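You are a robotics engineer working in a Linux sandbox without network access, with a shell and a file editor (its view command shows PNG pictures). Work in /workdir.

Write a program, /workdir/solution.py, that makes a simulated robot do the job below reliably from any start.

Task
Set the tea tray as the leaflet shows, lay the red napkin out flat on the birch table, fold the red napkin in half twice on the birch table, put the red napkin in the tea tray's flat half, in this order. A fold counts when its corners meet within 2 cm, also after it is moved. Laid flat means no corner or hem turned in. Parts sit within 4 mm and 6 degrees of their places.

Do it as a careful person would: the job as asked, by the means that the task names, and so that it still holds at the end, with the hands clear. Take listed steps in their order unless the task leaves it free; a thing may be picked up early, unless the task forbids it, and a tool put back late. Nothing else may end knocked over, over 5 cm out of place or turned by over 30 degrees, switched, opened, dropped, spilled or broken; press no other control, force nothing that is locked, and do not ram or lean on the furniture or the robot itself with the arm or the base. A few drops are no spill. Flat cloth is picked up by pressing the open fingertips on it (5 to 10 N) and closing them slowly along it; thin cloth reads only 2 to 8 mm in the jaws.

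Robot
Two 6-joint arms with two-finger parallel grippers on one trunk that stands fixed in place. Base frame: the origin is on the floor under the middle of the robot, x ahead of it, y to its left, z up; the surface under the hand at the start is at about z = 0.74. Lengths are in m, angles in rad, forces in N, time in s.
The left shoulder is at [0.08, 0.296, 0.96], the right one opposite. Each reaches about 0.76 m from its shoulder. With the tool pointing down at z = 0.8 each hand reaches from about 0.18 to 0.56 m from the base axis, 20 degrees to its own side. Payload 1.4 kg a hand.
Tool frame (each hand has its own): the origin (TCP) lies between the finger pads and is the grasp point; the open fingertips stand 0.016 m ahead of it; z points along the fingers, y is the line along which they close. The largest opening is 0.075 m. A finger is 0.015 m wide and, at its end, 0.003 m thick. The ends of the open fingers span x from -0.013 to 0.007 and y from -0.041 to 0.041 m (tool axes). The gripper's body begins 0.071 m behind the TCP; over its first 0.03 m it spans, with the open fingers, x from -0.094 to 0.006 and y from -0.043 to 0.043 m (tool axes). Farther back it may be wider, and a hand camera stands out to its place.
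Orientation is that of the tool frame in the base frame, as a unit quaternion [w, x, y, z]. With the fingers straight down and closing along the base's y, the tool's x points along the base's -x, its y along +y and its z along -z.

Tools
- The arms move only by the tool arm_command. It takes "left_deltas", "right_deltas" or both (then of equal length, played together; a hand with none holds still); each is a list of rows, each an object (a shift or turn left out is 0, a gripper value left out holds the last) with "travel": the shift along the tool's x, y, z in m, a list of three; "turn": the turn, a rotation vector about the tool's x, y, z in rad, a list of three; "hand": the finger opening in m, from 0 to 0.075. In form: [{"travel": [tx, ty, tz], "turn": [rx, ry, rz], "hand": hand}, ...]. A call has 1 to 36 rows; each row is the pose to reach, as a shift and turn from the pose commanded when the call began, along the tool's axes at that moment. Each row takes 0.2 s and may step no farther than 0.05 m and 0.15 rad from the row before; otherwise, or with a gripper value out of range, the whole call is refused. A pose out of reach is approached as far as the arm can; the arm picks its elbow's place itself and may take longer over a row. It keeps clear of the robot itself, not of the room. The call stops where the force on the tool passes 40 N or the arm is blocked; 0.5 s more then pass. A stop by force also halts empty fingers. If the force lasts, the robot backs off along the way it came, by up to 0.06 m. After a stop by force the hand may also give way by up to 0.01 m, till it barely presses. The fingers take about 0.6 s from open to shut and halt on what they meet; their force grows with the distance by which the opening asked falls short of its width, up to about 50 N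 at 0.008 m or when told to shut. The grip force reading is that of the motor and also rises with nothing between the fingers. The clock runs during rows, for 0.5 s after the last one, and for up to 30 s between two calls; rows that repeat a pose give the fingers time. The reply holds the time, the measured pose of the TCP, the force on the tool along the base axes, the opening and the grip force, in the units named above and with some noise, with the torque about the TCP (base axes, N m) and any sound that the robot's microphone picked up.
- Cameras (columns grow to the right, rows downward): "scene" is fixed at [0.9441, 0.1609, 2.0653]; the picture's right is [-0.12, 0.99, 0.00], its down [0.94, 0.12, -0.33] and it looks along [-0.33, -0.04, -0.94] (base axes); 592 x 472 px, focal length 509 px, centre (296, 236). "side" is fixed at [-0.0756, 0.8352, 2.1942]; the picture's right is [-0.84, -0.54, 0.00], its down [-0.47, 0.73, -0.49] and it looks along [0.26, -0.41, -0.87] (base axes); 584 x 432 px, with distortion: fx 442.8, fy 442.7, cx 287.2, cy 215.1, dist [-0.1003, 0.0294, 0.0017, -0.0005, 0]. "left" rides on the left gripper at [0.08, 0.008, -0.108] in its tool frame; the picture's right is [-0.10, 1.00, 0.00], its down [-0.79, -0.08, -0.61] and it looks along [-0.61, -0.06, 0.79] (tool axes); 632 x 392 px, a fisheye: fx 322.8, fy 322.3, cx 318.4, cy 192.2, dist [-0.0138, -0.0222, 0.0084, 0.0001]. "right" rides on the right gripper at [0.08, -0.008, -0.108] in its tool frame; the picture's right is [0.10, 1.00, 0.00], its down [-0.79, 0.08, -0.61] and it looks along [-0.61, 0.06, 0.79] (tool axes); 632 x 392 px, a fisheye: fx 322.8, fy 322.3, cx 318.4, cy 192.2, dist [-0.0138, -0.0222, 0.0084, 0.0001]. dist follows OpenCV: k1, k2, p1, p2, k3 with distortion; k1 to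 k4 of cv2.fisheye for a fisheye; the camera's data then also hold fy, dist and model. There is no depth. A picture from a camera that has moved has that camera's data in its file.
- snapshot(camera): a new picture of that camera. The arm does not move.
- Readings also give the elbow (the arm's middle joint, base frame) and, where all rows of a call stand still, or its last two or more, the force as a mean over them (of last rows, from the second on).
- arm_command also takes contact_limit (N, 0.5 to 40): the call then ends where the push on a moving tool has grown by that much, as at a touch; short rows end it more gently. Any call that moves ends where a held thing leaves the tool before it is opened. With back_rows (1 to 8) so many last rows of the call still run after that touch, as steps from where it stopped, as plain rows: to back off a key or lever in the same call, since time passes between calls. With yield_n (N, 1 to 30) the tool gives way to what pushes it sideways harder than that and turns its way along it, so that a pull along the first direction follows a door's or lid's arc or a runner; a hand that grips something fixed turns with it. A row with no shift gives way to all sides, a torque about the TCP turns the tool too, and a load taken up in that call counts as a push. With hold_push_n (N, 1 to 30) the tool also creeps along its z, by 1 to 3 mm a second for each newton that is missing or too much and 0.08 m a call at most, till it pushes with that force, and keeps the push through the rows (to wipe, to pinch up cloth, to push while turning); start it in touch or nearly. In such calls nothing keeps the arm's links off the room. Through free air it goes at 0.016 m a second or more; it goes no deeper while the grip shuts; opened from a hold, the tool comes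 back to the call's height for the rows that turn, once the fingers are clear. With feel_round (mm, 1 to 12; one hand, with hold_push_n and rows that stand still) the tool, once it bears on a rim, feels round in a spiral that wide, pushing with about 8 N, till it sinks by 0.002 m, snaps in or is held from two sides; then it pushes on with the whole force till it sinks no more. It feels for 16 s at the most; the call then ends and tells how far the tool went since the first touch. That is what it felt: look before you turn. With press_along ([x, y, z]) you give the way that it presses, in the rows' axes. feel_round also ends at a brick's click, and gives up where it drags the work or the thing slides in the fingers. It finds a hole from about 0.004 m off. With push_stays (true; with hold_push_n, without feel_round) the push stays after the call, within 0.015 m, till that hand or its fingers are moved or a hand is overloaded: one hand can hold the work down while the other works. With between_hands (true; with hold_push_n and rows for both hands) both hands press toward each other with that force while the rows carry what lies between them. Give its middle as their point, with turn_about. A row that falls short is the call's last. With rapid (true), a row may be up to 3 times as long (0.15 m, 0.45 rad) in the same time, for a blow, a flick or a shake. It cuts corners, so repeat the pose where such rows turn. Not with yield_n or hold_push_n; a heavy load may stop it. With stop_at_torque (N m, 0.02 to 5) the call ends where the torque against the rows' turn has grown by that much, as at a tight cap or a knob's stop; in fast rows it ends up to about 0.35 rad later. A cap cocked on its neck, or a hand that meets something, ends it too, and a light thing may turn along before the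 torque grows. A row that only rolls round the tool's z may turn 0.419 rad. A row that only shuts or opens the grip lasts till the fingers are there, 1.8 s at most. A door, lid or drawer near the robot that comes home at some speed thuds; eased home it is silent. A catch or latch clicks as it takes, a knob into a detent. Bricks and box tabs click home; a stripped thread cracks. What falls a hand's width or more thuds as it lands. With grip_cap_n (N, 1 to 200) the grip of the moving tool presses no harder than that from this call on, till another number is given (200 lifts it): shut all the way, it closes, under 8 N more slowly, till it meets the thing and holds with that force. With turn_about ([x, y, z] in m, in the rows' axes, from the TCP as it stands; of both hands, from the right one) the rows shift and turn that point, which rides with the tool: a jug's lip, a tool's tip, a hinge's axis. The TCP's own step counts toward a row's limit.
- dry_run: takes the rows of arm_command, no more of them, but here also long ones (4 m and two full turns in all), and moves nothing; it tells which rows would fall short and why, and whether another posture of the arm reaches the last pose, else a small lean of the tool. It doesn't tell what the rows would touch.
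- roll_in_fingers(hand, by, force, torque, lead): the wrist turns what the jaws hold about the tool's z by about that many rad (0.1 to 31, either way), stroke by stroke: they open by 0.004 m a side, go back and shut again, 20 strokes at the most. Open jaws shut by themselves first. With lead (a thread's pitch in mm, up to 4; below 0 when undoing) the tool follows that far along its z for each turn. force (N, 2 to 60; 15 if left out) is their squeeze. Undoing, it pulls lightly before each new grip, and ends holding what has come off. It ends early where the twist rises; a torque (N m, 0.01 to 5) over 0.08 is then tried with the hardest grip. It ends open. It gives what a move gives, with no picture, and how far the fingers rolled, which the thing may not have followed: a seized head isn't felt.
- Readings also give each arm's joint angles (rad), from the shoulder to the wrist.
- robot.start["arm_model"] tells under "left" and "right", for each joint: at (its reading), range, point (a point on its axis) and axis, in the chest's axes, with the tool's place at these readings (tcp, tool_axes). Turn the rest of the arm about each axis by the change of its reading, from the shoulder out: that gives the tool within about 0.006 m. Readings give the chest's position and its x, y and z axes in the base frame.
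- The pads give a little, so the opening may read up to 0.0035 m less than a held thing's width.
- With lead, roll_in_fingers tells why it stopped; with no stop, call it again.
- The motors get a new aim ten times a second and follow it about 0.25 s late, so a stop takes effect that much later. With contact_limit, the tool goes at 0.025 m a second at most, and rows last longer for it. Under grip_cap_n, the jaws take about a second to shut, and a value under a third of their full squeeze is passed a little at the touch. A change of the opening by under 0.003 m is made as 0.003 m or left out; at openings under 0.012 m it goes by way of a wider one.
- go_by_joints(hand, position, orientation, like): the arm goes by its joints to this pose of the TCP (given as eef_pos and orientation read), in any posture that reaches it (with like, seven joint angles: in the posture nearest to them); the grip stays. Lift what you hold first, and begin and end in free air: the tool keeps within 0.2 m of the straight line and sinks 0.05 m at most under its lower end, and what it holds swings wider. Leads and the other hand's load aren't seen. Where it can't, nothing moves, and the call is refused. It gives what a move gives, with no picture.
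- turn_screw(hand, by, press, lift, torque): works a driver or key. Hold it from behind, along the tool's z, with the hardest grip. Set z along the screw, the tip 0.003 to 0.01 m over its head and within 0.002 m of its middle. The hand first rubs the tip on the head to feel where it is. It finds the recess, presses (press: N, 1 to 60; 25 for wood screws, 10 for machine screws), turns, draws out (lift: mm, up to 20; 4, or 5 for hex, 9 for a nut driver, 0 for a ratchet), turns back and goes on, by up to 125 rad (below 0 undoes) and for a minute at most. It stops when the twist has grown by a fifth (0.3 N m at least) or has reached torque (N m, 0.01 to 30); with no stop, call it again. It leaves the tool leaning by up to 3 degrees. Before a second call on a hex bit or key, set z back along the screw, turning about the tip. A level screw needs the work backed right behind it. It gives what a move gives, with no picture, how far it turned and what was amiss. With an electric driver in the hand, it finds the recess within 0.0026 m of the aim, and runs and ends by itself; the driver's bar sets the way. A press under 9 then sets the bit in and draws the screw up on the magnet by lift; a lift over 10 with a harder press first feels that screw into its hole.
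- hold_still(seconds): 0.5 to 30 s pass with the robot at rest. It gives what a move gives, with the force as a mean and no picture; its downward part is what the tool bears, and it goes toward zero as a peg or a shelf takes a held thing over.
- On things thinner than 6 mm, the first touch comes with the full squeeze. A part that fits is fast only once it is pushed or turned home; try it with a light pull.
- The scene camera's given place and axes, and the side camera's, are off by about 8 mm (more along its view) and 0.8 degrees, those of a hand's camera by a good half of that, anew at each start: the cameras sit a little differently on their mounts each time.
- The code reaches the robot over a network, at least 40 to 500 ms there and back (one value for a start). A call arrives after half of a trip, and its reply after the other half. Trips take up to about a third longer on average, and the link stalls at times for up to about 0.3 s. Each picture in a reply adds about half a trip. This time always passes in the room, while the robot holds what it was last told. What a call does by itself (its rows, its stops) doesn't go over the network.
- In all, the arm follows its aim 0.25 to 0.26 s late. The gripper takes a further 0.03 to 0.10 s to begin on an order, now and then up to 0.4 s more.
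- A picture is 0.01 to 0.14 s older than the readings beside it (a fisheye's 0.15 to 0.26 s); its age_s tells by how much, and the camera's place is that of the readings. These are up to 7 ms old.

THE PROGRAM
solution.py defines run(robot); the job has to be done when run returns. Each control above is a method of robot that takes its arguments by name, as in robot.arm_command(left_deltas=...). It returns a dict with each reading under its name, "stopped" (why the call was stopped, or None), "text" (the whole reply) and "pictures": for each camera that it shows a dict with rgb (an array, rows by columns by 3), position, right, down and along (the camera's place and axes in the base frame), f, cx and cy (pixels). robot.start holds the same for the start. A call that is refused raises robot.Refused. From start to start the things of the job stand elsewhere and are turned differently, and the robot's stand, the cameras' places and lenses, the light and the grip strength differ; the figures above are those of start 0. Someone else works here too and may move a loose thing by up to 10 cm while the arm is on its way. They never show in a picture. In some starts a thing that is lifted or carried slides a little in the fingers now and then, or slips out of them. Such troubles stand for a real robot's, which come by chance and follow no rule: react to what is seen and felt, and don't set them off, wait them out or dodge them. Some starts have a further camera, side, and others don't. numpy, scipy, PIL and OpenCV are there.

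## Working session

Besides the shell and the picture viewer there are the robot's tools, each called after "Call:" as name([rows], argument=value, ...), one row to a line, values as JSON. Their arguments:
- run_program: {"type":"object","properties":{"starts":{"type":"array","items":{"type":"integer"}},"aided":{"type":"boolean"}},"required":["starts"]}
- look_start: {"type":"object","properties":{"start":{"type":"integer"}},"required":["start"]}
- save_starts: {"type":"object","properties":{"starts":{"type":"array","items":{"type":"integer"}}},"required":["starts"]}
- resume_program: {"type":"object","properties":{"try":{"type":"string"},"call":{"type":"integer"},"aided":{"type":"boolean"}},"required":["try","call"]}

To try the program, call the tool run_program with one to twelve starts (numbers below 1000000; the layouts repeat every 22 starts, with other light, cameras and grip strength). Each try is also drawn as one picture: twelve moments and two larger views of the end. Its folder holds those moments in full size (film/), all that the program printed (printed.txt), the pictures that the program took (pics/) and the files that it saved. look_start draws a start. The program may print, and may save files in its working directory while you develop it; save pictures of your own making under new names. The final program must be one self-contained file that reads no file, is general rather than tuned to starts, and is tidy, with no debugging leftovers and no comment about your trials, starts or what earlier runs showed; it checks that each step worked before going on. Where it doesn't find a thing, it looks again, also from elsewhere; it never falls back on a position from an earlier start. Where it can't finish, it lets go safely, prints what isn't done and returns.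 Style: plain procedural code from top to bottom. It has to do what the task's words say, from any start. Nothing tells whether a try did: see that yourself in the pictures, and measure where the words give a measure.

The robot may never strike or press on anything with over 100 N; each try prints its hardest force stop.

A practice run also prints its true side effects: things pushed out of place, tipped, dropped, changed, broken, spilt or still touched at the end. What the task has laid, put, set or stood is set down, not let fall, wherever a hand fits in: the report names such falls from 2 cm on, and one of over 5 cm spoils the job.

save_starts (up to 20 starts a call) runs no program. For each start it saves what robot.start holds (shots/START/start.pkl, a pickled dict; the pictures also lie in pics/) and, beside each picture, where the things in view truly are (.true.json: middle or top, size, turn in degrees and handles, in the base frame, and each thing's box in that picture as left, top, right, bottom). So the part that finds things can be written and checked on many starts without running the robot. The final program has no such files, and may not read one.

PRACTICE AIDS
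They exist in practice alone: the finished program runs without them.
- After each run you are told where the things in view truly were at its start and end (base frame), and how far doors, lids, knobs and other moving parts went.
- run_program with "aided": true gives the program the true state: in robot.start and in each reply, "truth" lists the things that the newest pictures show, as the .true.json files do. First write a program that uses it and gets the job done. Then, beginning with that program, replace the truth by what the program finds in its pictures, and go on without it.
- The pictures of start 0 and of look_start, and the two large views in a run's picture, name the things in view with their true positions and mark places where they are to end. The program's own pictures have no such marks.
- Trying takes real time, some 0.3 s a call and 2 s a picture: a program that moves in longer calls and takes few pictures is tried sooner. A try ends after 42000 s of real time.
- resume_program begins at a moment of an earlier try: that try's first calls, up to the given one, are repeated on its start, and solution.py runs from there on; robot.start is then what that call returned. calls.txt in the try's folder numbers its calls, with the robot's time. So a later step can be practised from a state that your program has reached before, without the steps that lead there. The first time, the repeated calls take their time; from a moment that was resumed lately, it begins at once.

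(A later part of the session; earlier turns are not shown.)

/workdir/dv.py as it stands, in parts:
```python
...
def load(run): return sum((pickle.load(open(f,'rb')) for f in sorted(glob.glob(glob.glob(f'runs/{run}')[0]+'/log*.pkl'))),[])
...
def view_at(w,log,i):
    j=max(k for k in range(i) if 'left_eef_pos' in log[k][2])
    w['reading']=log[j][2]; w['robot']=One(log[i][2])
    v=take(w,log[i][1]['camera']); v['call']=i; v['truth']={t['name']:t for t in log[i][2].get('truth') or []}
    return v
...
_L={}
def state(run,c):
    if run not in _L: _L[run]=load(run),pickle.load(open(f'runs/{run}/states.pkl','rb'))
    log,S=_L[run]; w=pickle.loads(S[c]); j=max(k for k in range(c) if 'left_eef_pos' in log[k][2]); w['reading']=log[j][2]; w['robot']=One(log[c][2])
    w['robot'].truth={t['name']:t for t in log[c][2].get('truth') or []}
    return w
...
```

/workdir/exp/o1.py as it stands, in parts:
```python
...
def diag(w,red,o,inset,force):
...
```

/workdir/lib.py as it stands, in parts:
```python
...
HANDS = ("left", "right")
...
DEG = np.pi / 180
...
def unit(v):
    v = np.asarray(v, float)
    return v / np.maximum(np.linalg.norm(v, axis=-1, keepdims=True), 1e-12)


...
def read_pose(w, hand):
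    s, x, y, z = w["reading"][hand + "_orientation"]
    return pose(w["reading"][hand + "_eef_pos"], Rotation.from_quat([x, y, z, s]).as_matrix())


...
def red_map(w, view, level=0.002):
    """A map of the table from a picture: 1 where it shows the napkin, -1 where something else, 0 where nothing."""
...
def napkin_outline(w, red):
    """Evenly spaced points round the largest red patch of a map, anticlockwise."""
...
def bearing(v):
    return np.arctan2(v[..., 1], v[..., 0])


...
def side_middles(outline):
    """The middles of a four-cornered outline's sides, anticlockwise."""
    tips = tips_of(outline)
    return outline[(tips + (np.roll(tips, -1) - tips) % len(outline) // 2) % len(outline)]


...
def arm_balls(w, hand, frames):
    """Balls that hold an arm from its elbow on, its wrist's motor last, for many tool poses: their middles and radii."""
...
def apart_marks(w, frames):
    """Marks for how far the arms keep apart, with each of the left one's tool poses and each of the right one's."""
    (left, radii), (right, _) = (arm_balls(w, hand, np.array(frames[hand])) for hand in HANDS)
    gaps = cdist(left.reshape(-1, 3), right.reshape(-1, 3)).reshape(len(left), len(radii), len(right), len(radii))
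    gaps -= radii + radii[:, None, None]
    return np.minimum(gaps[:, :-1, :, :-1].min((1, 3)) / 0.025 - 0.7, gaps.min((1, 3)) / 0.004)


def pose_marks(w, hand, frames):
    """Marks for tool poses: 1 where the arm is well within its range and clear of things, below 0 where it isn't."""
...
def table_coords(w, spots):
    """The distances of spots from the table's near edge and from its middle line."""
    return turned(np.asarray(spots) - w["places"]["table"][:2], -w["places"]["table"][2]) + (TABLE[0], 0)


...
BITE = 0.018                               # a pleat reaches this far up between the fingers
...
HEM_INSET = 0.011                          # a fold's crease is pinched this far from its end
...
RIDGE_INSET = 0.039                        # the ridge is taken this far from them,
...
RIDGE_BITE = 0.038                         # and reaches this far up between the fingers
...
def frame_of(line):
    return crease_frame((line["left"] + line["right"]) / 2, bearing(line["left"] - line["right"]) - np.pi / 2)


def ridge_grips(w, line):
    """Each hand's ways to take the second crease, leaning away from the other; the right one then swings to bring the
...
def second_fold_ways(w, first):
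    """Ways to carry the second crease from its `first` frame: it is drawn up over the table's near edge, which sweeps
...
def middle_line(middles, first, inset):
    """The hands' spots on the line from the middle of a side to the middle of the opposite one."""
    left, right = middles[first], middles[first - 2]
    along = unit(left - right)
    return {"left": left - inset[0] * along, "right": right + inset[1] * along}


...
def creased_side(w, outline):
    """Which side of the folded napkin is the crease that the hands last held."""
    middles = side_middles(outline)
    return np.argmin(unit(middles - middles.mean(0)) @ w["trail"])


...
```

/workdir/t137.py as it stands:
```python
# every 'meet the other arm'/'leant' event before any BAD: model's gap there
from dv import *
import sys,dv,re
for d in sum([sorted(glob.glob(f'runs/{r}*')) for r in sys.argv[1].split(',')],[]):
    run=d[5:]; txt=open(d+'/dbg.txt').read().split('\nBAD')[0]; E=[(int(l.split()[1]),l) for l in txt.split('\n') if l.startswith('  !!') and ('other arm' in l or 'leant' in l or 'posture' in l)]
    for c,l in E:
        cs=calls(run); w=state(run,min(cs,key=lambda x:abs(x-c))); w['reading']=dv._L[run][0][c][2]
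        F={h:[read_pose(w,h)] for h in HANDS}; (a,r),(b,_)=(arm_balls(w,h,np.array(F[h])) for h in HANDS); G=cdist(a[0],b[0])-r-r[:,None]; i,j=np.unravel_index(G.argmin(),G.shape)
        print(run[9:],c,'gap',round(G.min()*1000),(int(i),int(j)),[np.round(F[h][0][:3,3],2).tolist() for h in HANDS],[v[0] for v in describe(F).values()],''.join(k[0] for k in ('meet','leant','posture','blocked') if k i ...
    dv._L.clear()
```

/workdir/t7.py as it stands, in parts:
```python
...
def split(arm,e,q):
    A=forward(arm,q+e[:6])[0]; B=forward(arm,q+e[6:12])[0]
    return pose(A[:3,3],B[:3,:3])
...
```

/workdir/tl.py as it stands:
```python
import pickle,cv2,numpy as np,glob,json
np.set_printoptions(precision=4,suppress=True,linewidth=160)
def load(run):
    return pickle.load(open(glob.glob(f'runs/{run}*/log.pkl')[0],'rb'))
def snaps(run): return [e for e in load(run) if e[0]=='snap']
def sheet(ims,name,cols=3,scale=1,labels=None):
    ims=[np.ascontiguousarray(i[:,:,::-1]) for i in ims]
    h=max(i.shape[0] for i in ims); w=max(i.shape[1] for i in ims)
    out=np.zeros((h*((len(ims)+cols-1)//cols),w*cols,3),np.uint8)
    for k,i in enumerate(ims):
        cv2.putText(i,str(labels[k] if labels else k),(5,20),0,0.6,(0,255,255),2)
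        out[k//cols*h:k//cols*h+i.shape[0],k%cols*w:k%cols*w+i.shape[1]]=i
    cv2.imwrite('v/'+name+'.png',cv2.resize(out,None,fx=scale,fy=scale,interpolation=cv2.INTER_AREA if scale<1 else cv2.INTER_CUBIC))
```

View /workdir/v/a.png

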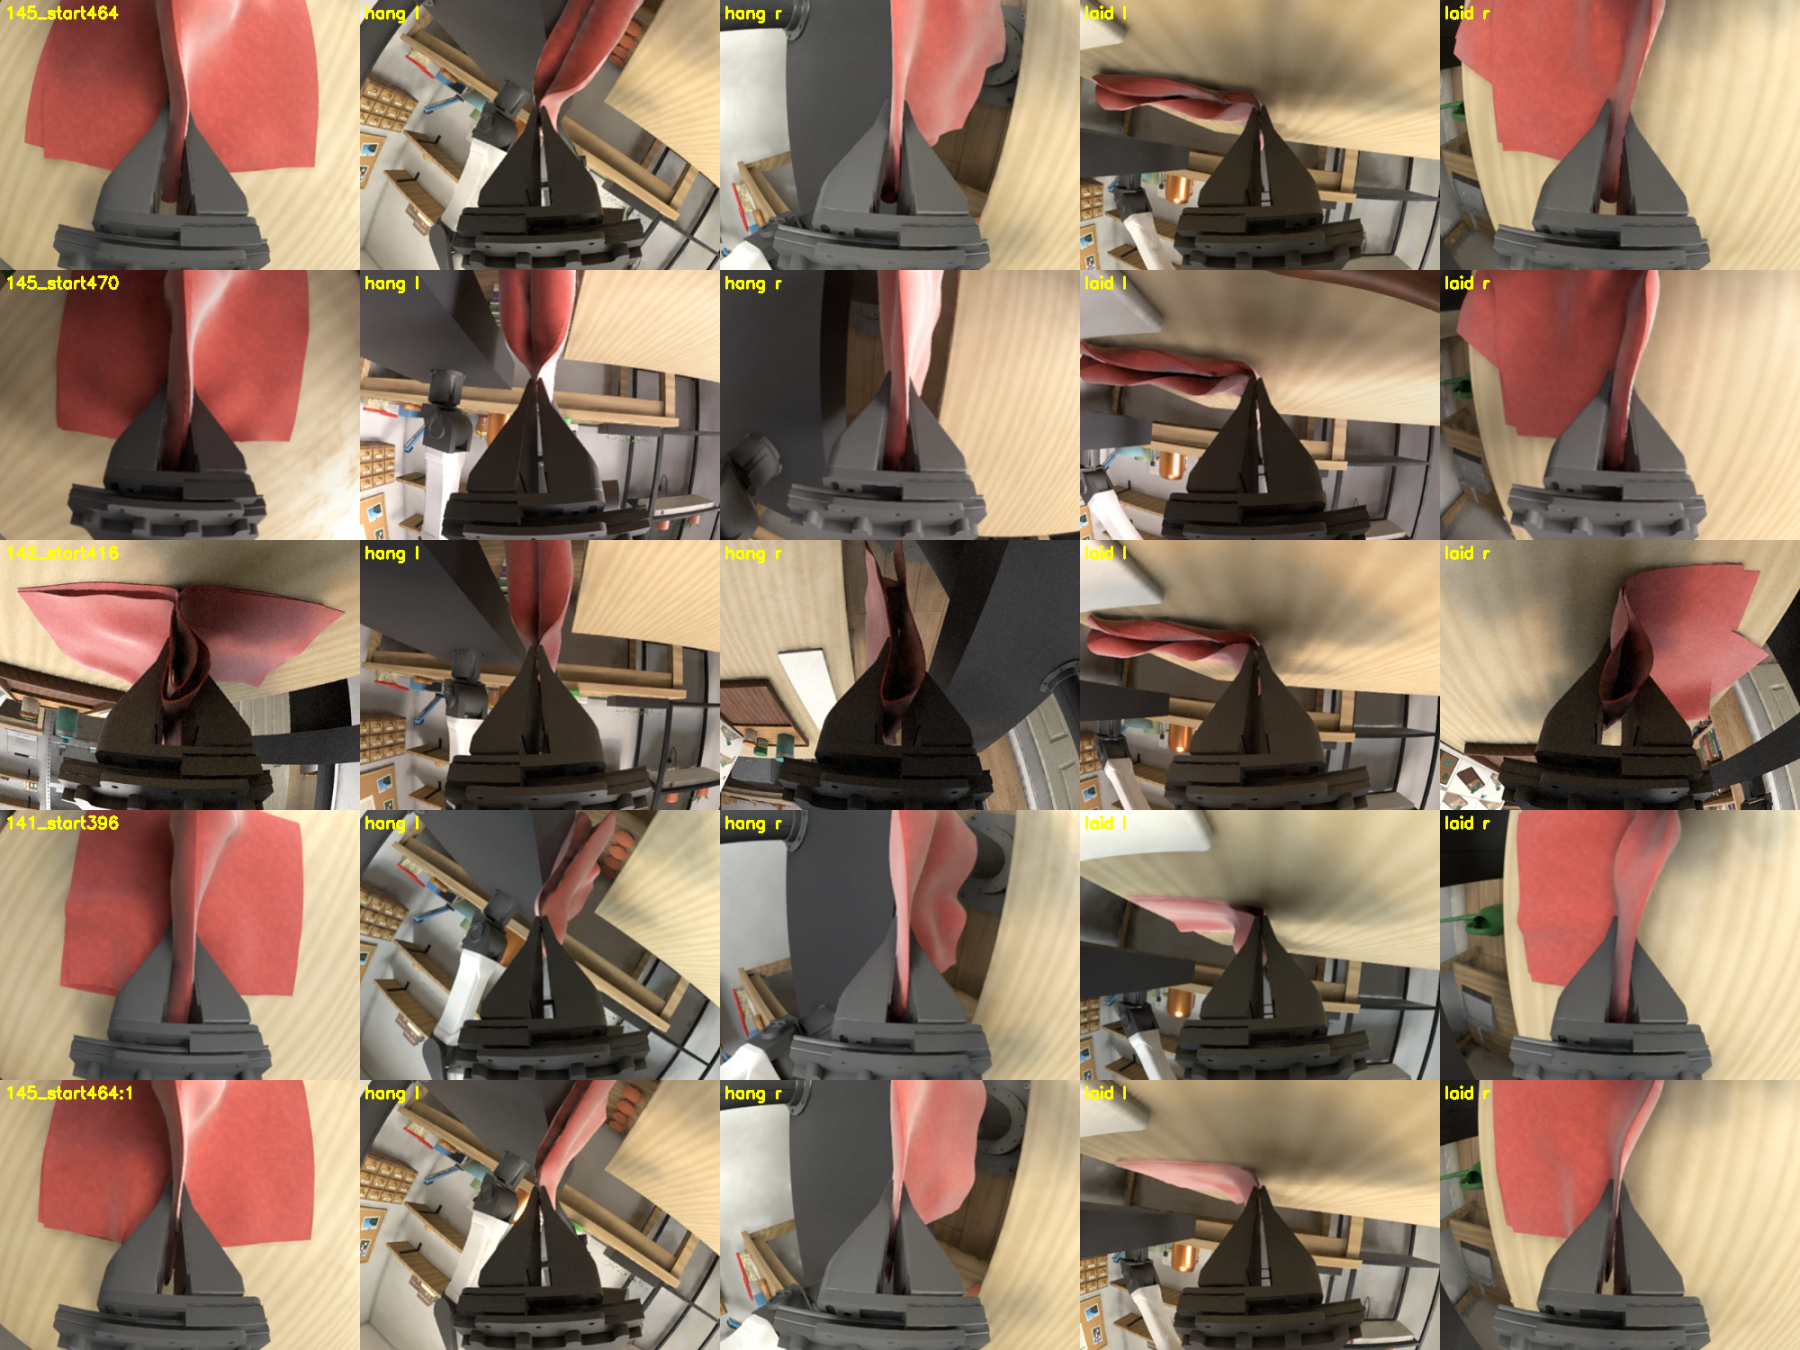

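```bash
cd /workdir; for d in runs/145_start* runs/142_start41*; do echo "$d $(tail -1 $d/calls.txt | cut -d' ' -f2) $(stat -c %y $d/dbg.txt | cut -c12-19) $(ls -tr $d/*.pkl | head -1 | xargs stat -c %y | cut -c12-19)"; done; cat dv.py | head -60; cat > t162.py <<'E'
from dv import *
import dv
for run in ('145_start468','145_start473','145_start470','145_start472','145_start469'):
    c=[int(l.split()[1]) for l in open(f'runs/{run}/dbg.txt') if l.startswith('SHOT') and l.split()[2]=='fold1'][0]
    log=load(run); w=state(run,c); v=view_at(w,log,c); o=napkin_outline(w,red_map(w,v))
    line=middle_line(side_middles(o),creased_side(w,o),(HEM_INSET,RIDGE_INSET))
    taking,holding,m,f=ridge_grips(w,line)
    print(run,'line',{h:np.round(table_coords(w,line[h]),3) for h in line},{h:np.round(line[h],3) for h in line},'trail',round(bearing(w['trail'])/DEG),'grip best',m.max().round(2))
    print('  pose l',pose_marks(w,'left',taking['left']).round(1)); print('  pose r',pose_marks(w,'right',taking['right']).reshape(7,3,2)[:,0].ravel().round(1))
    ok=np.minimum.outer(*(pose_marks(w,h,taking[h]) for h in HANDS))>0
    print('  apart among ok',apart_marks(w,taking)[ok].max().round(2) if ok.any() else None,'ways',len(second_fold_ways(w,frame_of(line))))
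    dv._L.clear()
E
python3 t162.py
```

```text
runs/145_start462 1001.8 23:02:27 22:43:42
runs/145_start463 1111.7 23:05:04 22:44:40
runs/145_start464 1903.6 23:33:32 22:59:37
runs/145_start465 944.2 22:59:47 22:41:28
runs/145_start466 1395.1 23:12:43 22:51:12
runs/145_start467 1063.9 23:03:52 22:44:29
runs/145_start468 3321.7 00:17:23 23:01:40
runs/145_start469 1557.8 23:16:15 23:03:38
runs/145_start470 1382.0 23:16:27 22:53:47
runs/145_start471 1051.2 23:03:11 22:45:22
runs/145_start472 2267.9 23:53:40 23:01:09
runs/145_start473 1716.7 23:16:25 23:04:48
runs/142_start410 1082.5 15:54:56 15:39:44
runs/142_start411 1268.1 16:00:53 15:41:16
runs/142_start412 1012.6 15:51:56 15:37:15
runs/142_start413 1263.4 15:59:29 15:40:07
runs/142_start414 1048.9 15:54:01 15:36:35
runs/142_start415 1746.9 16:17:49 15:47:22
runs/142_start416 1870.6 16:22:08 15:52:40
runs/142_start417 1240.5 15:57:09 15:41:13
import pickle,cv2,numpy as np,glob,json
from lib import *
from tl import sheet
np.set_printoptions(precision=4,suppress=True,linewidth=170)
def load(run): return sum((pickle.load(open(f,'rb')) for f in sorted(glob.glob(glob.glob(f'runs/{run}')[0]+'/log*.pkl'))),[])
def world(run,tag):
    return pickle.load(open(f'runs/{run}/w_{tag}.pkl','rb'))
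class One:
    def __init__(s,r): s.r=r; s.log=[]
    def snapshot(s,camera): return s.r
def view_at(w,log,i):
    j=max(k for k in range(i) if 'left_eef_pos' in log[k][2])
    w['reading']=log[j][2]; w['robot']=One(log[i][2])
    v=take(w,log[i][1]['camera']); v['call']=i; v['truth']={t['name']:t for t in log[i][2].get('truth') or []}
    return v
def views(w,log,names=None):
    return [view_at(w,log,i) for i,e in enumerate(log) if e[0]=='snapshot' and (names is None or e[1]['camera'] in names)]
def draw(view,outline,good=None,scale=2,camera=None,im=None,color=None):
    if im is None: im=cv2.resize(np.clip(view['rgb'],0,255).astype(np.uint8),None,fx=scale,fy=scale,interpolation=cv2.INTER_CUBIC)
    px=project(view,outline[:,:3],camera)
    for k,p in enumerate(px):
        if abs(p).max()<3000:
            c=color or ((0,255,0) if good is None or good[k] else (255,0,255))
            cv2.circle(im,tuple(np.round(((p+.5)*scale-.5)*16).astype(int)),16,c,-1,cv2.LINE_AA,4)
    return im
def alltruth(log):
    T={}
    for e in log:
        for t in e[2].get('truth') or []: T.setdefault(t['name'],t)
    return T
import io,contextlib
def quiet(f,*a,**k):
    o=io.StringIO()
    with contextlib.redirect_stdout(o): r=f(*a,**k)
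    return r,o.getvalue()
_L={}
def state(run,c):
    if run not in _L: _L[run]=load(run),pickle.load(open(f'runs/{run}/states.pkl','rb'))
    log,S=_L[run]; w=pickle.loads(S[c]); j=max(k for k in range(c) if 'left_eef_pos' in log[k][2]); w['reading']=log[j][2]; w['robot']=One(log[c][2])
    w['robot'].truth={t['name']:t for t in log[c][2].get('truth') or []}
    return w
def calls(run):
    if run not in _L: _L[run]=load(run),pickle.load(open(f'runs/{run}/states.pkl','rb'))
    return sorted(_L[run][1])
def overlay(w,v,name,frame=None,size=200,scale=2):
    f=w['parts'][name] if frame is None else frame
    o=part_outline(name,f,v['pose'][:3,3]); o=o[~hidden(o[:,:3],v['pose'][:3,3],drums_of({name:f}))]
    vv=dict(v,rgb=255*(v['rgb']/255)**.7); im=draw(vv,o,scale=scale,color=(255,0,255))
    c=project(v,apply(f,UP*height(name)/2))
    return cv2.getRectSubPix(im,(int(size*scale),int(size*scale)),tuple(float(a) for a in c*scale))
145_start468 line {'left': array([ 0.153, -0.185]), 'right': array([ 0.211, -0.272])} {'left': array([ 0.479, -0.012]), 'right': array([ 0.537, -0.1  ])} trail -60 grip best 0.45
  pose l [ 1.  -5.6  1.  -5.6  1.  -5.7  1.  -5.8  1.  -5.9  1.  -6.   0.1 -6.1]
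  pose r [ 0.4 -1.4  0.1 -2.  -0.6 -2.6 -1.1 -3.2 -1.7 -3.9 -2.2 -4.4 -2.7 -5.1]
  apart among ok 1.51 ways 450
145_start473 line {'left': array([ 0.123, -0.114]), 'right': array([ 0.177, -0.201])} {'left': array([0.46, 0.  ]), 'right': array([ 0.513, -0.088])} trail -60 grip best 1.0
  pose l [ 1.  -5.3  1.  -5.3  1.  -5.4  1.  -5.4  1.  -5.6  1.  -5.7  0.1 -5.8]
  pose r [ 1.   0.8  1.   0.4  1.  -0.1  1.  -0.6  0.6 -1.2  0.2 -1.6 -0.7 -2.2]
  apart among ok 2.37 ways 450
145_start470 line {'left': array([ 0.133, -0.201]), 'right': array([ 0.207, -0.272])} {'left': array([ 0.415, -0.136]), 'right': array([ 0.488, -0.208])} trail -45 grip best 0.66
  pose l [ 0.3 -8.1  1.  -8.1  1.  -8.1  1.  -8.1  1.  -8.2  1.  -8.2  0.4 -8.2]
  pose r [-0.8  1.  -1.2  0.5 -1.6 -1.  -2.1 -1.4 -2.6 -2.3 -3.  -3.1 -3.4 -3.8]
  apart among ok 1.58 ways 450
145_start472 line {'left': array([ 0.235, -0.249]), 'right': array([ 0.286, -0.338])} {'left': array([ 0.475, -0.03 ]), 'right': array([ 0.526, -0.118])} trail -60 grip best 1.0
  pose l [ 1.  -4.6  1.  -4.7  1.  -4.7  1.  -4.8  1.  -4.9  1.  -5.   0.8 -5.2]
  pose r [ 1.   0.1  1.  -0.4  0.8 -0.9  0.4 -1.5 -0.2 -2.1 -1.  -2.6 -1.4 -3.2]
  apart among ok 2.24 ways 150
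145_start469 line {'left': array([ 0.119, -0.13 ]), 'right': array([ 0.14 , -0.227])} {'left': array([ 0.497, -0.053]), 'right': array([ 0.519, -0.15 ])} trail -75 grip best 1.0
  pose l [-0.1 -2.7  1.  -2.7  1.  -2.8  1.  -2.8  1.  -3.   1.  -3.1  0.1 -3.4]
  pose r [ 1.   1.   1.   1.   1.   1.   1.   1.   1.   0.3  1.  -0.4  0.8 -1.1]
  apart among ok 2.41 ways 450
```

```bash
cd /workdir && cat > t163.py <<'E'
from dv import *
import dv,os,time
C={}
for d in sum([sorted(glob.glob(f'runs/{r}_*')) for r in (141,142,143,145)],[]):
    run=d[5:]
    cs=[int(l.split()[1]) for l in open(f'{d}/dbg.txt') if l.startswith('SHOT') and l.split()[2]=='fold1']
    for c in cs:
        try:
            w=state(run,c); log=dv._L[run][0]; v=view_at(w,log,c); o=napkin_outline(w,red_map(w,v)); w['robot']=None
            C[run,c]=(w,o)
        except Exception as e: print(run,c,e)
    dv._L.clear()
pickle.dump(C,open('halves.pkl','wb')); print(len(C))
E
python3 t163.py; cat > t164.py <<'E'
from dv import *
C=pickle.load(open('halves.pkl','rb'))
for (run,c),(w,o) in C.items():
    if run[-3:] not in('468','473') or c>800: continue
    line=middle_line(side_middles(o),creased_side(w,o),(HEM_INSET,RIDGE_INSET))
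    taking,holding,gm,f=ridge_grips(w,line); R=[]
    print(run,{k:np.round(np.r_[table_coords(w,v[:2]),v[2]],3) for k,v in w['places'].items()})
    for worth,frames in second_fold_ways(w,frame_of(line)):
        poses = {hand: frames @ holding[hand][:, None] for hand in HANDS}
        poses["right"][:, :-2, 2, 3] -= RIDGE_BITE - BITE
        poses["right"][:, -2:, :2, 3] -= (RIDGE_BITE - BITE) * unit(frames[-1, :2, 0])
        M=[pose_marks(w, hand, poses[hand].reshape(-1, 4, 4)).reshape(-1, len(frames)) for hand in HANDS]
        m=np.minimum(np.minimum.outer(M[0].min(1),M[1].min(1)),gm); p=np.unravel_index(m.argmax(),m.shape)
        ap=np.diag(apart_marks(w,{h:poses[h][k] for h,k in zip(HANDS,p)}))
        R.append((m.max(),worth,p,M[0][p[0]].round(1),M[1][p[1]].round(1),ap.round(1)))
    R.sort(key=lambda r:-r[0]); print(sum(r[0]>0 for r in R))
    for r in R[:2]: print(*r,sep='\n  ')
E
python3 t164.py
```

```text
40
145_start468 {'table': array([ 0.4  ,  0.   , -0.006]), 'board': array([ 0.085,  0.175, -0.007]), 'tray': array([ 0.281,  0.159, -0.009])}
106
0.014971594411157068
  -0.018553815901795168
  (np.int64(12), np.int64(0))
  [1.  1.  1.  1.  1.  1.  1.  1.  1.  0.7]
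  [0.9 0.  0.9 1.  1.  1.  1.  1.  1.  0.1]
  [-0.1 -0.1 -0.1 -0.1 -0.1 -0.1 -0.1 -0.1  0.1  0.1]
0.014971594411157068
  -0.019999999999999962
  (np.int64(12), np.int64(0))
  [1.  1.  1.  1.  1.  1.  1.  1.  1.  0.7]
  [0.9 0.  1.  1.  1.  1.  1.  1.  1.  1. ]
  [-0.1 -0.1 -0.1 -0.1 -0.1 -0.1 -0.1 -0.1  0.1  0.1]
145_start473 {'table': array([ 0.4  ,  0.   , -0.019]), 'board': array([ 0.084,  0.173, -0.021]), 'tray': array([ 0.28 ,  0.174, -0.146])}
147
0.48725750355578434
  -0.02659543202135889
  (np.int64(10), np.int64(18))
  [1.  1.  1.  1.  1.  1.  1.  1.  1.  0.9]
  [1.  0.5 1.  1.  1.  1.  1.  1.  1.  1. ]
  [0.7 0.7 0.7 0.7 0.7 0.7 0.7 0.7 0.6 0.6]
0.48725750355578434
  -0.02850712713636222
  (np.int64(10), np.int64(18))
  [1. 1. 1. 1. 1. 1. 1. 1. 1. 1.]
  [1.  0.5 1.  1.  1.  1.  1.  1.  1.  1. ]
  [0.7 0.7 0.7 0.7 0.7 0.7 0.7 0.7 0.6 0.6]
```

```bash
cd /workdir && python3 t137.py 141,142,143,144,145 2>&1 | cut -c1-220 | tail -22; cat > t165.py <<'E'
from dv import *
import dv
for d in sum([sorted(glob.glob(f'runs/{r}_*')) for r in (141,142,144,145)],[]):
    run=d[5:]; S=[(int(l.split()[1]),l.split()[2]) for l in open(f'{d}/dbg.txt') if l.startswith('SHOT')]
    out=[]; on=False
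    for c,t in S:
        if t=='took': on=True
        if t=='fold2' and on: break
        if on and t in('took','hang','laid'):
            w=state(run,c); (l,r0),(r,_)=(arm_balls(w,h,read_pose(w,h)[None]) for h in HANDS)
            g=cdist(l[0],r[0])-r0-r0[:,None]; out.append(f'{t} {g[:-1,:-1].min()*1000:.0f}/{g.min()*1000:.0f}')
    if out: print(run,*out[-3:])
    dv._L.clear()
E
python3 t165.py
```

```text
425 133 gap -13 (2, 19) [[0.62, -0.02, 0.77], [0.33, -0.08, 0.82]] [(-146, 38), (16, 38)] m
425 135 gap -39 (3, 19) [[0.62, -0.02, 0.77], [0.37, -0.07, 0.83]] [(-146, 38), (16, 38)] m
440 193 gap 2 (4, 19) [[0.56, -0.02, 0.76], [0.31, -0.13, 0.89]] [(-145, 37), (25, 33)] ml
440 194 gap 3 (4, 19) [[0.56, -0.02, 0.76], [0.31, -0.13, 0.89]] [(-145, 37), (25, 33)] ml
440 195 gap 3 (4, 19) [[0.56, -0.02, 0.76], [0.31, -0.13, 0.89]] [(-145, 37), (25, 33)] ml
440 196 gap 48 (4, 19) [[0.56, -0.02, 0.76], [0.31, -0.16, 0.9]] [(-146, 37), (24, 31)] l
441 190 gap 517 (0, 0) [[0.22, 0.46, 1.0], [0.59, -0.17, 0.94]] [(47, 2), (-5, 24)] p
441 192 gap 524 (0, 0) [[0.26, 0.46, 1.0], [0.59, -0.17, 0.95]] [(46, 3), (-5, 24)] p
443 194 gap 7 (19, 19) [[0.5, 0.05, 0.75], [0.27, -0.16, 0.81]] [(-148, 37), (11, 36)] l
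443 195 gap 7 (19, 19) [[0.5, 0.05, 0.75], [0.27, -0.16, 0.82]] [(-148, 37), (11, 36)] l
443 196 gap 7 (19, 19) [[0.5, 0.05, 0.75], [0.27, -0.16, 0.82]] [(-148, 37), (11, 36)] l
443 197 gap 7 (19, 19) [[0.5, 0.05, 0.75], [0.27, -0.16, 0.82]] [(-148, 37), (11, 36)] l
443 198 gap 105 (12, 8) [[0.5, 0.04, 0.75], [0.57, -0.03, 0.86]] [(-148, 36), (-90, 33)] l
453 176 gap 31 (19, 19) [[0.51, -0.0, 0.76], [0.35, -0.13, 0.88]] [(-135, 38), (21, 26)] m
453 177 gap 31 (19, 19) [[0.51, -0.0, 0.76], [0.35, -0.13, 0.88]] [(-135, 38), (21, 26)] m
460 207 gap 2 (2, 19) [[0.6, 0.03, 0.78], [0.3, -0.01, 0.81]] [(9, 42), (14, 31)] m
460 208 gap -7 (3, 19) [[0.6, 0.04, 0.78], [0.32, -0.01, 0.81]] [(9, 42), (12, 30)] l
460 209 gap -8 (3, 19) [[0.6, 0.04, 0.78], [0.32, -0.01, 0.81]] [(9, 42), (13, 30)] m
461 70 gap 5 (19, 2) [[0.34, -0.01, 0.82], [0.6, -0.02, 0.83]] [(-167, 6), (1, 42)] l
463 534 gap 513 (0, 0) [[0.22, 0.46, 0.99], [0.59, -0.16, 0.94]] [(47, 2), (-4, 25)] p
463 536 gap 523 (0, 0) [[0.26, 0.46, 0.99], [0.59, -0.16, 0.95]] [(46, 3), (-4, 26)] p
472 596 gap 39 (19, 19) [[0.36, 0.08, 0.77], [0.36, -0.2, 0.77]] [(-95, 5), (-264, 2)] b
141_start396 took 57/57 hang 36/36 laid 36/36
141_start398 took 55/55 hang 45/45 laid 38/38
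141_start399 took 57/57 hang 47/47 laid 41/41
141_start400 took 59/59 hang 53/53 laid 41/41
141_start401 took 51/51 hang 45/45 laid 36/36
141_start402 took 52/52 hang 32/32 laid 32/32
141_start404 took 55/55 hang 37/37 laid 33/33
141_start405 took 55/55 hang 39/39 laid 35/35
141_start406 took 50/50 hang 34/34 laid 30/30
142_start408 took 50/50 hang 30/30 laid 29/29
142_start409 took 45/45 hang 30/30 laid 28/28
142_start410 took 57/57 hang 45/45 laid 41/41
142_start411 took 60/60 hang 46/46 laid 39/39
142_start412 took 48/48 hang 37/37 laid 31/31
142_start413 took 61/61 hang 30/30 laid 29/29
142_start414 took 60/60 hang 45/45 laid 42/42
142_start415 took 53/53 hang 35/35 laid 29/29
142_start416 took 47/47 hang 24/24 laid 27/27
142_start417 took 57/57 hang 46/46 laid 43/43
142_start429 took 51/51 hang 35/35 laid 26/26
144_start441 took 38/38 hang 17/17 laid 20/20
144_start442 took 43/43 hang 33/33 laid 23/23
144_start443 took 18/18 hang 28/28 laid 26/26
144_start447 took 26/26 hang 10/10 laid 11/11
144_start453 took 38/38 hang 19/19 laid 17/17
144_start455 took 29/29 hang 24/24 laid 26/26
144_start459 took 48/48 hang 36/36 laid 31/31
144_start460 took 44/44 hang 28/28 laid 28/28
145_start462 took 60/60 hang 46/46 laid 41/41
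145_start463 took 49/49 hang 29/29 laid 22/22
145_start464 took 56/56 hang 34/34 laid 28/28
145_start465 took 59/59 hang 49/49 laid 44/44
145_start466 took 52/52 hang 44/44 laid 38/38
145_start467 took 47/47 hang 40/40 laid 33/33
145_start468 took 60/60 hang 31/31 laid 29/29
145_start469 took 46/46 hang 31/31 laid 26/26
145_start470 took 21/21 hang 25/25 laid 26/26
145_start471 took 46/46 hang 33/33 laid 28/28
145_start472 took 34/34 took 32/32 took 32/32
```

```bash
cd /workdir && cat t134.py; cat t95.py; diff src_bak22/h_fold.py src/h_fold.py | head -70; for d in runs/14[125]_start*; do echo "$(basename $d) L$(( ${d: -3} % 22 )) $(grep -E '^  fold ' $d/dbg.txt | head -1 | cut -c1-90) $(grep -E '^  fold ' $d/dbg.txt | sed -n 2p | cut -c1-14)"; done
```

```text
# cache of flat states (the last one before the first successful fold-1 plan)
from dv import *
import sys,dv,os
C=pickle.load(open('flats2.pkl','rb')) if os.path.exists('flats2.pkl') else {}
for d in sum([sorted(glob.glob(f'runs/{r}*')) for r in sys.argv[1].split(',')],[]):
    run=d[5:]
    if run in C: continue
    lines=list(open(d+'/dbg.txt')); k=[i for i,l in enumerate(lines) if l.startswith('  fold ')]
    if not k: continue
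    c=[int(l.split()[1]) for l in lines[:k[0]] if l.startswith('SHOT') and ' flat ' in l][-1]
    w=state(run,c); v=view_at(w,dv._L[run][0],c); o=napkin_outline(w,red_map(w,v)); dv._L.clear()
    w['reading']={k:x for k,x in w['reading'].items() if k!='pictures'}; w['robot']=None; C[run]=(w,o)
pickle.dump(C,open('flats2.pkl','wb'))
# t95.py RUNS : replan fold 1 on logged flat states, then fold 2 on the predicted crease
from dv import *
import sys,dv,lib,os,time
from multiprocessing import Pool
FL=pickle.load(open('flats2.pkl','rb'))
def flat_state(run): return FL.get(run,(None,None))
def chain2(w,m,R):
    if not R: return 'none'
    l,r=(tip_of(R[h][-1])[:2] for h in HANDS); across=bearing(l-r)-np.pi/2; middle=(l+r)/2+(SIDE/4-BITE)*toward(across)
    line={"left": middle-(SIDE/4-.011)*toward(across),"right": middle+(SIDE/4-RIDGE_INSET)*toward(across)}
    m2,R2=plan_second_fold(w,line); D=describe(R); first=bearing(np.subtract(*(tip_of(R[h][0])[:2] for h in HANDS)))-np.pi/2
    tw=[int(wrapped((D[h][1][0]-D[h][0][0])*DEG-(across-first))/DEG) for h in 'lr']
    S=lambda x:str(x).replace(' ','').replace("'",'')
    return f"{m:.2f} {S(D)} tw{S(tw)} ac{across/DEG:.0f} M{S(np.round(table_coords(w,middle),2).tolist())} | {m2:.2f} "+(S(describe(R2)) if R2 else '')
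def f(run):
    w,o=flat_state(run)
    if w is None: return
    c=four_corners(o); t=time.time(); m,R=plan_first_fold(w,side_middles(o)); t=time.time()-t
    return f"{run[9:]} {np.round(w['places']['table'][:2],2)} {np.round(table_coords(w,c.mean(0)),2)} {wrapped(bearing(sides_of(c)[0]),np.pi/2)/DEG:.0f} {t:.0f}s "+chain2(w,m,R)
if __name__=='__main__':
    runs=[os.path.basename(r) for a in sys.argv[1].split(',') for r in sorted(glob.glob(f'runs/{a}*'))]
    with Pool(2) as p:
        for o in p.imap(f,runs):
            if o: print(o,flush=True)
11c11
< RIDGE_OPENING = 0.045                      # from this opening,
---
> RIDGE_OPENING = 0.068                      # from this opening,
15c15
< WHOLE_RIDGE = (0.0023, 0.006)              # and their ridge between these
---
> WHOLE_RIDGE = (0.0023, 0.007)              # and their ridge between these
103,104c103,104
< def lay_crease(w, routes, lag):
<     """Lay a held crease down with both halves trailing, and let go."""
---
> def lay_crease(w, routes, lag=0):
>     """Bring a held crease down to the table with both halves trailing."""
108c108,127
<     let_down(w, w["trail"])
---
> 
> 
> def smooth_top(w):
>     """Stroke the top layer taut from where the left hand holds the crease, since it tends to lie in a wave there."""
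>     tip, upright = tip_of(aim(w, "right")), rot(tipped(bearing(w["trail"]), -20 * DEG))
>     move(w, "right", pose(tip + 0.045 * UP, upright) @ shifted(aim(w, "right"), -tip), speed=0.06)
>     spots = tip_of(hand_pose(w, "left"))[:2] + np.outer((0.085, 0.12), turned(w["trail"], -10 * DEG))
>     mark, routes = plan_slide(w, {"right": spots})
>     print("  smooth", round(mark, 2), describe(routes))  #DBG
>     start, end = (shifted(frame, 0.002 * UP) for frame in routes["right"])
>     over, detour = poised(w, "right", start), np.r_[0.04 * w["trail"], 0.01]
>     steps = [shifted(step, detour) for step in by_joints(w, "right", (aim(w, "right"), over), (0.2, 0.4, 0.6, 0.8))]
>     if mark > -0.5 and has_cloth(w, "left") and move(w, "right", *steps, over, speed=0.15, grip=STROKE, rest=1):
>         move(w, "right", shifted(start, 0.011 * UP), speed=0.04)
>         settle(w, ["right"])
>         press(w, {"right": start}, 3)
>         shot(w, "smooth", ["right"])  #DBG
>         move(w, "right", shifted(aim(w, "right"), (end - start)[:3, 3]), speed=0.03, rest=2)
>         shot(w, "smooth", ["right"]); print("  slid", np.round((hand_pose(w, "right") - start)[:3, 3] * 1000), np.round((end - start)[:3, 3] * 1000))  #DBG
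>         withdraw(w, ["right"], STROKE)
128,129c147,148
<     middle, square = table_spot(w, SIDE / 2 + 0.012, MIDDLE + 0.03), toward(np.arange(4) * np.pi / 2) * SIDE / 2
<     angle = max(w["places"]["table"][2] + np.array([0, 8, 16]) * DEG,
---
>     middle, square = table_spot(w, SIDE / 2 + 0.012, MIDDLE + 0.045), toward(np.arange(4) * np.pi / 2) * SIDE / 2
>     angle = max(w["places"]["table"][2] + np.array([0, 8, 14]) * DEG,
142a162,165
>                 let_down(w, ["right"])
>                 smooth_top(w)
>                 let_down(w, ["left"])
>                 withdraw(w, ["left"], 0.015)
205,206c228,229
<     ridge up farther and try again. `left` and `right` are the hands' poses on the flat cloth."""
<     along = unit(tip_of(right) - tip_of(left))
---
>     ridge up farther and try again. `left` and `right` are the hands' poses on the flat cloth. True if it is held."""
>     along, level = unit(tip_of(right) - tip_of(left)), 0.007
211c234
<         ridge = shifted(right, 0.007 * UP - (0.008 + drag) * along)
---
>         ridge = shifted(right, level * UP - (0.008 + drag) * along)
212a236,237
>         shot(w, "astride", ["right"])  #DBG
>         set_grip(w, "right", 0.045)
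218,219c243,245
<         if WHOLE_RIDGE[0] < opening(w, "right") < WHOLE_RIDGE[1] or more > 0.02:
<             return
---
>         if WHOLE_RIDGE[0] < opening(w, "right") < WHOLE_RIDGE[1] + more / 4:
>             return True
>         level = 0.007 if has_cloth(w, "right") else 0
221a248
>     return False
141_start396 L0   fold 2.3 {'l': [(-92, 10), (-152, 40)], 'r': [(88, 20), (30, 40)]}   fold 0.29 {'
141_start397 L1  
141_start398 L2   fold 2.29 {'l': [(84, 10), (9, 45)], 'r': [(-268, 20), (12, 36)]}   fold 0.38 {'
141_start399 L3   fold 1.42 {'l': [(-86, 0), (-150, 40)], 'r': [(-266, 10), (65, 31)]}   fold 0.38 {'
141_start400 L4   fold 2.97 {'l': [(85, 20), (28, 39)], 'r': [(85, 10), (30, 36)]}   fold 0.48 {'
141_start401 L5   fold 2.75 {'l': [(89, 10), (30, 35)], 'r': [(89, 20), (30, 40)]}   fold 0.48 {'
141_start402 L6   fold 3.33 {'l': [(87, 10), (30, 35)], 'r': [(87, 10), (30, 36)]}   fold 0.2 {'l
141_start403 L7   fold 0 None   fold 0 None
141_start404 L8   fold 2.28 {'l': [(79, 10), (9, 43)], 'r': [(87, 20), (12, 35)]}   fold 0.46 {'
141_start405 L9   fold 2.53 {'l': [(-88, 10), (-150, 40)], 'r': [(-268, 10), (48, 34)]}   fold 0.06 {'
141_start406 L10   fold 2.66 {'l': [(-262, 10), (28, 39)], 'r': [(-262, 20), (30, 40)]}   fold 0.12 {'
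141_start407 L11   fold 2.78 {'l': [(82, 20), (30, 36)], 'r': [(90, 10), (30, 36)]} 
142_start408 L12   fold 2.53 {'l': [(-88, 0), (-150, 36)], 'r': [(-268, 0), (48, 35)]}   fold 0.46 {'
142_start409 L13   fold 2.44 {'l': [(-84, 10), (-150, 36)], 'r': [(-264, 0), (30, 35)]}   fold 0.35 {'
142_start410 L14   fold 3.17 {'l': [(-266, 20), (30, 36)], 'r': [(-266, 20), (30, 40)]}   fold 0.46 {'
142_start411 L15   fold 2.19 {'l': [(-93, 0), (-150, 40)], 'r': [(87, 10), (48, 34)]}   fold 0.1 {'l
142_start412 L16   fold 2.86 {'l': [(-90, 10), (-150, 36)], 'r': [(-270, 0), (30, 35)]}   fold 0.37 {'
142_start413 L17   fold 2.29 {'l': [(-73, 10), (-152, 40)], 'r': [(-253, 20), (30, 40)]}   fold 0.24 {'
142_start414 L18   fold 1.58 {'l': [(-88, 0), (-150, 40)], 'r': [(-268, 10), (65, 31)]}   fold 0.1 {'l
142_start415 L19   fold 3.2 {'l': [(-268, 20), (30, 35)], 'r': [(-268, 10), (30, 36)]}   fold 0.46 {'
142_start416 L20   fold 2.28 {'l': [(-85, 0), (-150, 40)], 'r': [(-265, 10), (30, 36)]}   fold 0.38 {'
142_start417 L21   fold 2.7 {'l': [(-268, 10), (15, 40)], 'r': [(-268, 10), (15, 36)]}   fold 0.48 {'
142_start425 L7  
142_start429 L11   fold 2.7 {'l': [(87, 20), (28, 39)], 'r': [(87, 10), (30, 36)]}   fold 0.47 {'
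145_start462 L0   fold 1.92 {'l': [(-90, 10), (-150, 40)], 'r': [(-270, 20), (65, 30)]}   fold 0.27 {'
145_start463 L1   fold 2.91 {'l': [(-88, 20), (-132, 44)], 'r': [(-268, 20), (30, 40)]}   fold 0.16 {'
145_start464 L2   fold 2.15 {'l': [(-84, 10), (-150, 36)], 'r': [(-264, 20), (30, 40)]}   fold 0.22 {'
145_start465 L3   fold 1.41 {'l': [(-89, 0), (-150, 36)], 'r': [(-269, 0), (65, 35)]}   fold 0.38 {'
145_start466 L4   fold 2.01 {'l': [(-86, 30), (-132, 39)], 'r': [(-266, 10), (30, 36)]}   fold 0.34 {'
145_start467 L5   fold 2.69 {'l': [(-90, 20), (-132, 39)], 'r': [(-270, 10), (30, 36)]}   fold 0.38 {'
145_start468 L6   fold 3.12 {'l': [(84, 20), (30, 36)], 'r': [(84, 10), (30, 36)]}   fold -inf No
145_start469 L7   fold 0 None   fold 0.37 {'
145_start470 L8   fold 1.62 {'l': [(-94, 30), (-135, 40)], 'r': [(86, 20), (27, 38)]}   fold -0.43 {
145_start471 L9   fold 2.18 {'l': [(-93, 10), (-152, 40)], 'r': [(87, 20), (30, 40)]}   fold 0.05 {'
145_start472 L10   fold 2.29 {'l': [(-262, 20), (30, 40)], 'r': [(-262, 10), (30, 36)]}   fold -0.1 {'
145_start473 L11   fold 2.01 {'l': [(89, 30), (30, 36)], 'r': [(89, 10), (30, 36)]}   fold -inf No
```

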